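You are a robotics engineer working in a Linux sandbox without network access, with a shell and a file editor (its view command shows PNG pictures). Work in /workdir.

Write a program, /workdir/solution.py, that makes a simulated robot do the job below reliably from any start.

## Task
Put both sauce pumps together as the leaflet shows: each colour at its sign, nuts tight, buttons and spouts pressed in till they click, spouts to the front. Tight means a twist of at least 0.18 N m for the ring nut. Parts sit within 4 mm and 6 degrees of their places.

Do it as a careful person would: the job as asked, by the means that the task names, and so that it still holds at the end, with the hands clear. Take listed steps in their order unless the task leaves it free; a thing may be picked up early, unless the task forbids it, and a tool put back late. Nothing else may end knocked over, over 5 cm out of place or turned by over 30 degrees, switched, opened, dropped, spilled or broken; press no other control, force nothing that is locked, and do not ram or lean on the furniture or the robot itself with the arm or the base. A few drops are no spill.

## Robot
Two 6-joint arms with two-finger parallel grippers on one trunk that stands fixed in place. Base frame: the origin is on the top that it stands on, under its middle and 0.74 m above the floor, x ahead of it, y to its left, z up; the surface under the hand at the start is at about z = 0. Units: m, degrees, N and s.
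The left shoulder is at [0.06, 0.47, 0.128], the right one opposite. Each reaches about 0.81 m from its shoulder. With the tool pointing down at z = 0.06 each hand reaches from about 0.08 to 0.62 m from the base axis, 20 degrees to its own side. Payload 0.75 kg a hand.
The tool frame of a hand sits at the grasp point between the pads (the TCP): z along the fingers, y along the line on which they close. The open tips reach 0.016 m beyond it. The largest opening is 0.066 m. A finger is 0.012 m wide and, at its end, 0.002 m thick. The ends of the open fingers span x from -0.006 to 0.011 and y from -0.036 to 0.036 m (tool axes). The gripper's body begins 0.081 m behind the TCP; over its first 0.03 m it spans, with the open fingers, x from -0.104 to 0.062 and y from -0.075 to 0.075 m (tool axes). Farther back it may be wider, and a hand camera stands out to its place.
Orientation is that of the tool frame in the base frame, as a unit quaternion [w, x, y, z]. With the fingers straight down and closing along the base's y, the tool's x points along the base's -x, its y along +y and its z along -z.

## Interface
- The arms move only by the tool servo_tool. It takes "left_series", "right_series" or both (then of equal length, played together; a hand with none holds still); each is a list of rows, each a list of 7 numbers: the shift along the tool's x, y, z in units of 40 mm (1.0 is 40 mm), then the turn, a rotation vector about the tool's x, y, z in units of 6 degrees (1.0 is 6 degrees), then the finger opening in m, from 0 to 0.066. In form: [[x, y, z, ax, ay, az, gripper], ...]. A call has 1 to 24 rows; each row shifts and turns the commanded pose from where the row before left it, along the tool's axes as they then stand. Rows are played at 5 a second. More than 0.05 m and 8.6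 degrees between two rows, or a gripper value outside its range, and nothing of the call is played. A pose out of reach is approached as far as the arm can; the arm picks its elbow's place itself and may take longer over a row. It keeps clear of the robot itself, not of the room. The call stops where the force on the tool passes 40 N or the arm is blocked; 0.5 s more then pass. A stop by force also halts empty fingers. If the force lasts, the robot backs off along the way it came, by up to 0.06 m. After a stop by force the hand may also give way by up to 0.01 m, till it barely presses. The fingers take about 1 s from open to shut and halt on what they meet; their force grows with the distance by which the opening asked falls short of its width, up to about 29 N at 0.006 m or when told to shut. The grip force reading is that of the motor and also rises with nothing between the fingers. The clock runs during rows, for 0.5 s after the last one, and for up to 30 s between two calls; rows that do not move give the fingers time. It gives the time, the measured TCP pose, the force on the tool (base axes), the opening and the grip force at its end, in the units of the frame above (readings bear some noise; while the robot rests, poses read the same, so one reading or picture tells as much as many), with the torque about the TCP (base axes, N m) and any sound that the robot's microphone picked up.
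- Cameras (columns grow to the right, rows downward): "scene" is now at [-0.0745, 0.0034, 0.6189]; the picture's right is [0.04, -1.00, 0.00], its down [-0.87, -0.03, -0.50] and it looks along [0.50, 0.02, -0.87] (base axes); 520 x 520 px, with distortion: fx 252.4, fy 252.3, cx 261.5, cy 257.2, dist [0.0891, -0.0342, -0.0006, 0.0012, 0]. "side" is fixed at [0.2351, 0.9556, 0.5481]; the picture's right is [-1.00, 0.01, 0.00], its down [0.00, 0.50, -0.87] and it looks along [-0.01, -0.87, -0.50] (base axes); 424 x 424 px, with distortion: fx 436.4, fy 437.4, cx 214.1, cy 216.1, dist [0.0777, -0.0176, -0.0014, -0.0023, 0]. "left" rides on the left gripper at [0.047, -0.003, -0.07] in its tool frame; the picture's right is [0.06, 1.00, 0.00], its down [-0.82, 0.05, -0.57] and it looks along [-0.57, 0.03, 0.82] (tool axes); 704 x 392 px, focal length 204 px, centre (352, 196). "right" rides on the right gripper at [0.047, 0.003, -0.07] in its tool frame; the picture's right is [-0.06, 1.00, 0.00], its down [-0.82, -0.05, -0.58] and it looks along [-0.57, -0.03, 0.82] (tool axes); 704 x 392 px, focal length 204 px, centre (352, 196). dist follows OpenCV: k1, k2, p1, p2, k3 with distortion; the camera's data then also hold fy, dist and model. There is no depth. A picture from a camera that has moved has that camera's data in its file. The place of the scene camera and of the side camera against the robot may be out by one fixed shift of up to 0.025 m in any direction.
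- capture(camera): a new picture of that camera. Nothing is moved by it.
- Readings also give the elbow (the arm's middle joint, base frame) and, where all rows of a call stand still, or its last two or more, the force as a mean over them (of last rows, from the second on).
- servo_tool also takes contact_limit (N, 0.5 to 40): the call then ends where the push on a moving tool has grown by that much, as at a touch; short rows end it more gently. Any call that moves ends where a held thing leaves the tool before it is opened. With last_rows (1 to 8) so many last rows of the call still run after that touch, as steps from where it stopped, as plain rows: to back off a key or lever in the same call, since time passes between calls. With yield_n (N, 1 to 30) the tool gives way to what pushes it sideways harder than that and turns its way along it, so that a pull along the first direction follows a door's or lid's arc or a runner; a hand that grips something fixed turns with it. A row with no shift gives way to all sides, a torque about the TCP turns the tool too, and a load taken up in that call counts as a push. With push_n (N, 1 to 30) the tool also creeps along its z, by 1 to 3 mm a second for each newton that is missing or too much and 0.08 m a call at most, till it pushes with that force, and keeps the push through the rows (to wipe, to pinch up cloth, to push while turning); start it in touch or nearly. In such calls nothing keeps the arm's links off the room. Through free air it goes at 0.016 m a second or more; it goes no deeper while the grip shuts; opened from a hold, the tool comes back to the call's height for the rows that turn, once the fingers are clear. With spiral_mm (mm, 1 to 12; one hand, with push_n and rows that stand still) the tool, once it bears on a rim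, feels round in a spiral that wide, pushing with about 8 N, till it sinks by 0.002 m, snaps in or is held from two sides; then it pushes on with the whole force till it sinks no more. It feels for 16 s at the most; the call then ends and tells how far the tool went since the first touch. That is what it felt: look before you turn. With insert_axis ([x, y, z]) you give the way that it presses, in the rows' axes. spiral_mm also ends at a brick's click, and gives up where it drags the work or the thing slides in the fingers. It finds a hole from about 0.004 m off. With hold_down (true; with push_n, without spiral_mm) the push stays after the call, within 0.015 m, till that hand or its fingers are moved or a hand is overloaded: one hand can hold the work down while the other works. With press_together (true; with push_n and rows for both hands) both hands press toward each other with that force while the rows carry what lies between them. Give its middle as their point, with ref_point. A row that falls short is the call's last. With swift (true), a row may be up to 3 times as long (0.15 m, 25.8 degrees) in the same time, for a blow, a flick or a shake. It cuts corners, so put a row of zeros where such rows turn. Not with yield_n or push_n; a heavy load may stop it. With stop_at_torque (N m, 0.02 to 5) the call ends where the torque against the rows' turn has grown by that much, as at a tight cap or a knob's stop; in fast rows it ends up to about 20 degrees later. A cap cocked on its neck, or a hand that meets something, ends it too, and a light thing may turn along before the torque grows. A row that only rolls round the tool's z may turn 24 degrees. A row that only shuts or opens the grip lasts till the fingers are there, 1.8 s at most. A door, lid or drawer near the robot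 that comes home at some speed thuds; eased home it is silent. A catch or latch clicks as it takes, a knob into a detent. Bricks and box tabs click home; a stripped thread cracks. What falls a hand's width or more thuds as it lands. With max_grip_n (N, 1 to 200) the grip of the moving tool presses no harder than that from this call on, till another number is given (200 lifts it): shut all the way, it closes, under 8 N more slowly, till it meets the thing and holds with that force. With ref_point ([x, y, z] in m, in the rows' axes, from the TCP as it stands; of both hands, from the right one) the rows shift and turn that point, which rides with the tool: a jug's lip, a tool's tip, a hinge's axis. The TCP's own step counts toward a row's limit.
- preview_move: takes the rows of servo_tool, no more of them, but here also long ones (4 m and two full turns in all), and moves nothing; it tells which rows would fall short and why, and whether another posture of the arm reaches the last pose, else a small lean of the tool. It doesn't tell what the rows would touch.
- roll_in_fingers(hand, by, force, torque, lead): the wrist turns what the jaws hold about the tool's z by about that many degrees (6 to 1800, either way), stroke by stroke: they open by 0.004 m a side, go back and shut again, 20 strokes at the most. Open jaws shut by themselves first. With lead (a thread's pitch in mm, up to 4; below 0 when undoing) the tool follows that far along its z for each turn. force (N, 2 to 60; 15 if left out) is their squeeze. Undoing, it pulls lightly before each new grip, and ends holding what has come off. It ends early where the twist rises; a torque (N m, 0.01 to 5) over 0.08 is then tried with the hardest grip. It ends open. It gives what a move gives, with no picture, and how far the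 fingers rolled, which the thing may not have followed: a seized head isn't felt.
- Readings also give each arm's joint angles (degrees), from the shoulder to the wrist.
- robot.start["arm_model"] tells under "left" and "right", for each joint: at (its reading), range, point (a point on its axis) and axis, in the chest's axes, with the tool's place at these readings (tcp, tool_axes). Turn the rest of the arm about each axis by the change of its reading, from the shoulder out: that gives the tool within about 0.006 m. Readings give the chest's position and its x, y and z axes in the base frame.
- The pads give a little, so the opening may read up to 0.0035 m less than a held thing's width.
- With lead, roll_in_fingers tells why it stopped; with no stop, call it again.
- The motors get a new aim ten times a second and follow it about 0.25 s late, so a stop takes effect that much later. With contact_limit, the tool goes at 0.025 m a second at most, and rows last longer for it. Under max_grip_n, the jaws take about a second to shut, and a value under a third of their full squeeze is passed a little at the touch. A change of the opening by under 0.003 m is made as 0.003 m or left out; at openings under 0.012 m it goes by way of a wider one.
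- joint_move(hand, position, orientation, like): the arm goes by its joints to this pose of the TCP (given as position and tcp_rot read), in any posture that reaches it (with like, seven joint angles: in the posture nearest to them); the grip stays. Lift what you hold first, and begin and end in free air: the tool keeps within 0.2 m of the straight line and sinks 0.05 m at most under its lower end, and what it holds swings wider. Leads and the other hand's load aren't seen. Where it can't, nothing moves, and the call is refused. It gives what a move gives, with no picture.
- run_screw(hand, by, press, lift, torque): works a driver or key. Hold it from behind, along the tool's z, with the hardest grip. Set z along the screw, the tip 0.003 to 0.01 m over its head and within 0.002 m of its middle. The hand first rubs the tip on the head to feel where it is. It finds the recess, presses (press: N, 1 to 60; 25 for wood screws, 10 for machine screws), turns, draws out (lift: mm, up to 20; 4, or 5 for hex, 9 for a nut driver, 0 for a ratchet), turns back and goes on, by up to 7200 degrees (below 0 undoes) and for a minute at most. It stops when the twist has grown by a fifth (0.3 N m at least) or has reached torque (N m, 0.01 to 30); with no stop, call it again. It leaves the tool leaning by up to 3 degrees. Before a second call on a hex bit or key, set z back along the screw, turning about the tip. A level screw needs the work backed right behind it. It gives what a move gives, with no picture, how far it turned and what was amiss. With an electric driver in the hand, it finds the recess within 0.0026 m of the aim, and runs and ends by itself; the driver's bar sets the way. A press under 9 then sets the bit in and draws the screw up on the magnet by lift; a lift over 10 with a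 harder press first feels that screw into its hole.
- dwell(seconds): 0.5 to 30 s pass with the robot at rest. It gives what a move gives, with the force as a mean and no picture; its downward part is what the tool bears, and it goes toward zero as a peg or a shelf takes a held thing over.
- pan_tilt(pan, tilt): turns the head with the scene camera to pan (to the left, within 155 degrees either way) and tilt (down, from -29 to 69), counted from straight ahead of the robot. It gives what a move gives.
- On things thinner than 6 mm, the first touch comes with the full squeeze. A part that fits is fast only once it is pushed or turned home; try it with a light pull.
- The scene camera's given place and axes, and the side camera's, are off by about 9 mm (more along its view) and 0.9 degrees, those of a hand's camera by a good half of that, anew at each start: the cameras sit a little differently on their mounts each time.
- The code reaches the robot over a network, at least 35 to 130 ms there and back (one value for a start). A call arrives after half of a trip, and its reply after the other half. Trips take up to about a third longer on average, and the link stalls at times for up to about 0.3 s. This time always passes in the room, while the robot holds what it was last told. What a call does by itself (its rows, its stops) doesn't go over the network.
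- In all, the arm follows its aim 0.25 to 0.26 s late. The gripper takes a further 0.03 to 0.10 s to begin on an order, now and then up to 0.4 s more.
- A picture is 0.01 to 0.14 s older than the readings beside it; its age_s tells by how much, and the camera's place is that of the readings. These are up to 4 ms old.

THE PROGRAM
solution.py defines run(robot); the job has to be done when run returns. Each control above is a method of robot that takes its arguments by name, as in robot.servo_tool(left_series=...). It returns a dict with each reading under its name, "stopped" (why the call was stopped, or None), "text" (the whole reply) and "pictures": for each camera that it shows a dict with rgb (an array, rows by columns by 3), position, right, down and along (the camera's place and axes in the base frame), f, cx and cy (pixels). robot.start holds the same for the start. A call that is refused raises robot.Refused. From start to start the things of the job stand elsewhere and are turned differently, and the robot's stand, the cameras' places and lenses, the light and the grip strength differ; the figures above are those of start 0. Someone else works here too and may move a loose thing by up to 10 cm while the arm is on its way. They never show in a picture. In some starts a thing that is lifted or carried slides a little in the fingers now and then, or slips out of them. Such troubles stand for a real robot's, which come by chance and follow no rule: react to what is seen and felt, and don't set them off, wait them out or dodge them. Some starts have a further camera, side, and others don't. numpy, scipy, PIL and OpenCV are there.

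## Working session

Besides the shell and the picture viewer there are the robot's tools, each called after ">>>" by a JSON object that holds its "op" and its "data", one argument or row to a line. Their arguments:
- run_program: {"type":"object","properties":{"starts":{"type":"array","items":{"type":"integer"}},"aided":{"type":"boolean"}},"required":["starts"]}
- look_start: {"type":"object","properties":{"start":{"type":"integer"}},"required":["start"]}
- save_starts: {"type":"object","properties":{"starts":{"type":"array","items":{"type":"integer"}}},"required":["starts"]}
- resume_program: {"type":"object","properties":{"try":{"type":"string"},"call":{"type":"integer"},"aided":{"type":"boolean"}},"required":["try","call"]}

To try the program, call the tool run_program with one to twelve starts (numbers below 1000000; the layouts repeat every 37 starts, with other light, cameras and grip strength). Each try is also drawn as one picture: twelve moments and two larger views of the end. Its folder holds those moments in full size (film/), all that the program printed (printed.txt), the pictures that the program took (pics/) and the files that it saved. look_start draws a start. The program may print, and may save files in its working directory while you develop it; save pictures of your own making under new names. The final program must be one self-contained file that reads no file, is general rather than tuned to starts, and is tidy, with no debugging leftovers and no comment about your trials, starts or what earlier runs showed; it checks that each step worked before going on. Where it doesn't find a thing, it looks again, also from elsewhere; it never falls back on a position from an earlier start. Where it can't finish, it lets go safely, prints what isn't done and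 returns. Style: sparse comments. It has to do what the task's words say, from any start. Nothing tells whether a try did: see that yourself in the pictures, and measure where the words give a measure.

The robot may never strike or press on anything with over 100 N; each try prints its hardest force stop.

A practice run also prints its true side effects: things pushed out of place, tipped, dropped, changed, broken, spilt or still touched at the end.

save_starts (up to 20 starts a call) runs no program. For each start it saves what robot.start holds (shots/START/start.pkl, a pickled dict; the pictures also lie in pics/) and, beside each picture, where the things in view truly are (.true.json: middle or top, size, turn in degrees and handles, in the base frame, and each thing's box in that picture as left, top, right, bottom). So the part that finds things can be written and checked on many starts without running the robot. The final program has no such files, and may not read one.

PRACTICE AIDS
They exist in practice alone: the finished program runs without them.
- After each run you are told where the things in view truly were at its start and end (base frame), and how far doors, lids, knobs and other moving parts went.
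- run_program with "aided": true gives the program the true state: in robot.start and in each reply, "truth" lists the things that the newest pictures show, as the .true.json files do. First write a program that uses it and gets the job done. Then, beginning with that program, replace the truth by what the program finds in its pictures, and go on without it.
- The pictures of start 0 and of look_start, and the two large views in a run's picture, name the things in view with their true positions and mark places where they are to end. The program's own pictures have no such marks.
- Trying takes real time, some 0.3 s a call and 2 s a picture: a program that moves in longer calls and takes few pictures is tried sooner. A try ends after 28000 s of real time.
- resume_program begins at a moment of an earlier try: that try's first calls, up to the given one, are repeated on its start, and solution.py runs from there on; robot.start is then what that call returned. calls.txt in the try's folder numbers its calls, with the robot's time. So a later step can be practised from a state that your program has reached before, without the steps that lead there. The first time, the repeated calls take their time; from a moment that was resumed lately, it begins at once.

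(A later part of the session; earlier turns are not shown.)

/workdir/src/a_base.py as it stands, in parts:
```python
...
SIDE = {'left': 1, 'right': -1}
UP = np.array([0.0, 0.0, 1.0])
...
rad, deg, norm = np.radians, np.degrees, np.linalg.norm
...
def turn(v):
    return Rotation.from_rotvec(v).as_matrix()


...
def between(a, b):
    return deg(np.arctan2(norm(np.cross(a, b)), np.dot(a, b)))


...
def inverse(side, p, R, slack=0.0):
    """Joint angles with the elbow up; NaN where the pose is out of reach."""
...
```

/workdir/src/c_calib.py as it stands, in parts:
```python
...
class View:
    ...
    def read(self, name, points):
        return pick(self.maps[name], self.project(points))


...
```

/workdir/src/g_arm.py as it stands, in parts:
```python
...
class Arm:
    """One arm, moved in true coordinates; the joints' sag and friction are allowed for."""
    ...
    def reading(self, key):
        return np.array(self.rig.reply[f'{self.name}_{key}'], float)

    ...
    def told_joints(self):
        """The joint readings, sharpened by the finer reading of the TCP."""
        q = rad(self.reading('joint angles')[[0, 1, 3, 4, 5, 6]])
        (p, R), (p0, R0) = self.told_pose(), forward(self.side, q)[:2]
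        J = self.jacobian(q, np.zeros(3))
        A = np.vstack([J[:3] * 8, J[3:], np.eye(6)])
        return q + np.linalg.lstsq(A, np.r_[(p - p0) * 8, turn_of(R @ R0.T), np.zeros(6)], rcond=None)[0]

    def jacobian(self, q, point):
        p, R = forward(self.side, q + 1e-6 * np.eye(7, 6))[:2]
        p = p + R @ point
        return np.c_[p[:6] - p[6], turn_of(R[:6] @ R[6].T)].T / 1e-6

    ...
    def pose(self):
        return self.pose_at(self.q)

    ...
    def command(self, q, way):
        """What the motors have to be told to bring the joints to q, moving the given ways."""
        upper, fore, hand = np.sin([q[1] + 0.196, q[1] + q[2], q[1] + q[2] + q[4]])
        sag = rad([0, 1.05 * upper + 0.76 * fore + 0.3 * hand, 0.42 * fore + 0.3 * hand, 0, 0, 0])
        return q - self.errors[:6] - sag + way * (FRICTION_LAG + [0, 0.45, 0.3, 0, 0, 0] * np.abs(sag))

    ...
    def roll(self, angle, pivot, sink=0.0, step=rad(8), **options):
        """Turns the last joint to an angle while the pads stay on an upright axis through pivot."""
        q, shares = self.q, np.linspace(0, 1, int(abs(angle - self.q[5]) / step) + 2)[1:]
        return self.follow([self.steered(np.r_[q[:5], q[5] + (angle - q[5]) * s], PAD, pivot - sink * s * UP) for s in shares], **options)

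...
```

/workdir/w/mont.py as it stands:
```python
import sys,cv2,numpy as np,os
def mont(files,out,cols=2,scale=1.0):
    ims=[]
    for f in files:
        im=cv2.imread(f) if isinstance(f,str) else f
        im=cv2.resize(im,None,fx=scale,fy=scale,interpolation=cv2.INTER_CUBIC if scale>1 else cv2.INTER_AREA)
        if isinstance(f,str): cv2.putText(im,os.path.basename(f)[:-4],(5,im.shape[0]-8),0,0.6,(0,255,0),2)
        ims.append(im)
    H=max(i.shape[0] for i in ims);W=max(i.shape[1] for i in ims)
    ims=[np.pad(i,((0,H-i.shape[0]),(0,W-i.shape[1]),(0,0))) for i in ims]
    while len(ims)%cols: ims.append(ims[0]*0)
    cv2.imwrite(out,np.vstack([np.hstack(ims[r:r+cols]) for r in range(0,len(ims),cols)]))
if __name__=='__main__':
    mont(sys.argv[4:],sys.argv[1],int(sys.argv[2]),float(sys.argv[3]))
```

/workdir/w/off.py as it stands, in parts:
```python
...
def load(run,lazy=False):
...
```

```bash
cd /workdir && export OMP_NUM_THREADS=1 && cat > w/t6.py <<'X'
exec(open('w/off.py').read())
for run in sys.argv[1:]:
  D,V=load(run,lazy=True)
  for name in SIDE:
    class RG: pass
    rg=RG();a=Arm(rg,name);aim=None;X=[];T=[];Q=[]
    for n,(tool,k,r) in enumerate(D['calls']):
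        if 'clock' not in r: continue
        rg.reply=r
        if tool=='joint_move' and k['hand']==name: aim=(np.array(k['position']),Rotation.from_quat(np.roll(k['orientation'],-1)).as_matrix())
        elif tool=='servo_tool' and name+'_series' in k and aim is not None:
            for row in k[name+'_series']: aim=(aim[0]+aim[1]@np.array(row[:3])*.04,aim[1]@turn(rad(np.array(row[3:6])*6)))
            if r['stopped']: aim=None;continue
            q=a.told_joints();qc=inverse(a.side,*aim,rad(20));J=a.jacobian(q,np.zeros(3));tau=J.T@np.r_[a.reading('contact_force'),a.reading('moment')]
            a.errors=np.zeros(15);d=deg(qc-a.command(q,0))
            if np.isfinite(d).all():
                X.append(d);T.append(tau)
                if abs(d[1])>1.3 and n>74: print(n,name,'d',d,'tau',tau,'F',a.reading('contact_force'),'tilt %.0f'%between(a.pose[1][:,2],-UP))
X
python3 w/t6.py 022_start0 022_start5 | cut -c1-170 | head -50
```

```text
412 left d [ 0.18  1.31 -0.03  0.14 -1.28  0.41] tau [ 0.04 -2.02  2.62  0.05  3.73 -0.01] F [-7.  16.5  2.9] tilt 4
426 left d [ 0.11  1.3  -0.09  0.12 -0.41  0.51] tau [ 0.04 -0.63  4.03 -0.09  4.1  -0.02] F [-8.3 19.6 -0.5] tilt 4
474 left d [ 0.72 -1.33  0.9  -0.24 -0.09  1.65] tau [ 0.14 -0.57 -4.4   0.15 -2.16 -0.04] F [ 9.1 -8.3  2.4] tilt 7
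494 left d [-0.01  1.88 -0.   -0.    0.09  0.31] tau [ 0.05 -3.2  -1.88  0.15  0.48  0.05] F [-0.2  0.3  7.9] tilt 5
495 left d [-0.01  2.24 -0.02  0.02  0.16  0.58] tau [-0.7  -5.29 -2.7  -0.14  0.98  0.07] F [ 1.   2.9 12.2] tilt 5
571 left d [-0.01  1.61 -0.21  0.26  0.29  0.78] tau [-0.32 -1.86 -1.09 -0.13 -0.14 -0.  ] F [0.5 0.8 3.1] tilt 6
576 left d [-0.07  1.48 -0.07  0.14  0.1   0.43] tau [-0.12  0.49  3.61 -0.18  3.15  0.01] F [-2.2 17.7 -4. ] tilt 4
580 left d [-0.08  1.52 -0.13  0.01  0.15  0.55] tau [ 0.44  0.56  4.29  0.07  3.77 -0.04] F [-3.6 20.8 -4.6] tilt 4
587 left d [-0.04  1.74 -0.63  0.2   0.07  0.68] tau [-0.07 -5.71 -4.74  0.15 -1.02 -0.02] F [ 1.2 -7.2 13. ] tilt 4
588 left d [ 0.01  1.93  0.   -0.02  0.    0.32] tau [ 0.32 -4.32 -1.66  0.2   0.89  0.05] F [-1.3  4.2  8.2] tilt 4
589 left d [ 0.    2.36  0.03 -0.01 -0.01  0.68] tau [ 0.06 -5.02 -1.08  0.08  1.73  0.05] F [-1.5  9.4  8.7] tilt 4
590 left d [-0.    2.8   0.03 -0.   -0.01  0.72] tau [-0.22 -6.21 -1.64  0.02  1.85  0.02] F [-1.  10.3 10.9] tilt 4
591 left d [-0.02  3.19  0.11  0.04 -0.09  0.71] tau [-0.24 -7.21 -1.52  0.02  2.48 -0.01] F [-1.4 13.9 12.3] tilt 4
592 left d [-0.05  3.15  0.12  0.11 -0.11  0.7 ] tau [ 0.09 -5.27  0.95 -0.    3.73 -0.  ] F [-2.9 20.1  7.9] tilt 4
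593 left d [-0.07  3.53  0.15  0.16 -0.09  0.69] tau [ -0.55 -10.95  -7.11   0.11  -0.33   0.02] F [ 1.6 -3.6 22.9] tilt 4
594 left d [-0.07  3.86  0.06  0.08  0.03  0.7 ] tau [ -0.12 -10.18  -4.05  -0.05   1.99   0.02] F [-1.   9.2 19.6] tilt 4
595 left d [-0.05  4.16  0.11  0.22 -0.31  0.71] tau [ 0.01 -9.74 -1.08  0.11  4.37 -0.01] F [-3.1 22.8 16.8] tilt 4
522 right d [-0.03  1.82  0.04  0.05  0.06 -0.01] tau [ 0.08 -2.94 -0.3   0.06  1.58 -0.03] F [-2.9 -6.6  5. ] tilt 2
523 right d [ 0.02  1.88  0.49  0.06 -0.32  0.02] tau [-0.53 -2.24  2.87 -0.35  4.33  0.01] F [ -8.1 -21.6   0.5] tilt 2
540 right d [ 0.11  1.37 -1.13  0.04  0.59  0.34] tau [ 0.41  1.69  5.34 -0.06  2.97 -0.06] F [ -7.7 -13.4  -7.4] tilt 12
554 right d [ 0.    1.94 -0.05  0.    0.06  0.  ] tau [-0.21 -7.05 -5.82  0.07 -0.65 -0.  ] F [ 1.7  2.5 17. ] tilt 11Traceback (most recent call last):
  File "/workdir/w/t6.py", line 3, in <module>
    D,V=load(run,lazy=True)
        ~~~~^^^^^^^^^^^^^^^
  File "<string>", line 9, in load
FileNotFoundError: [Errno 2] No such file or directory: '/workdir/runs/022_start5/log.pkl'
```

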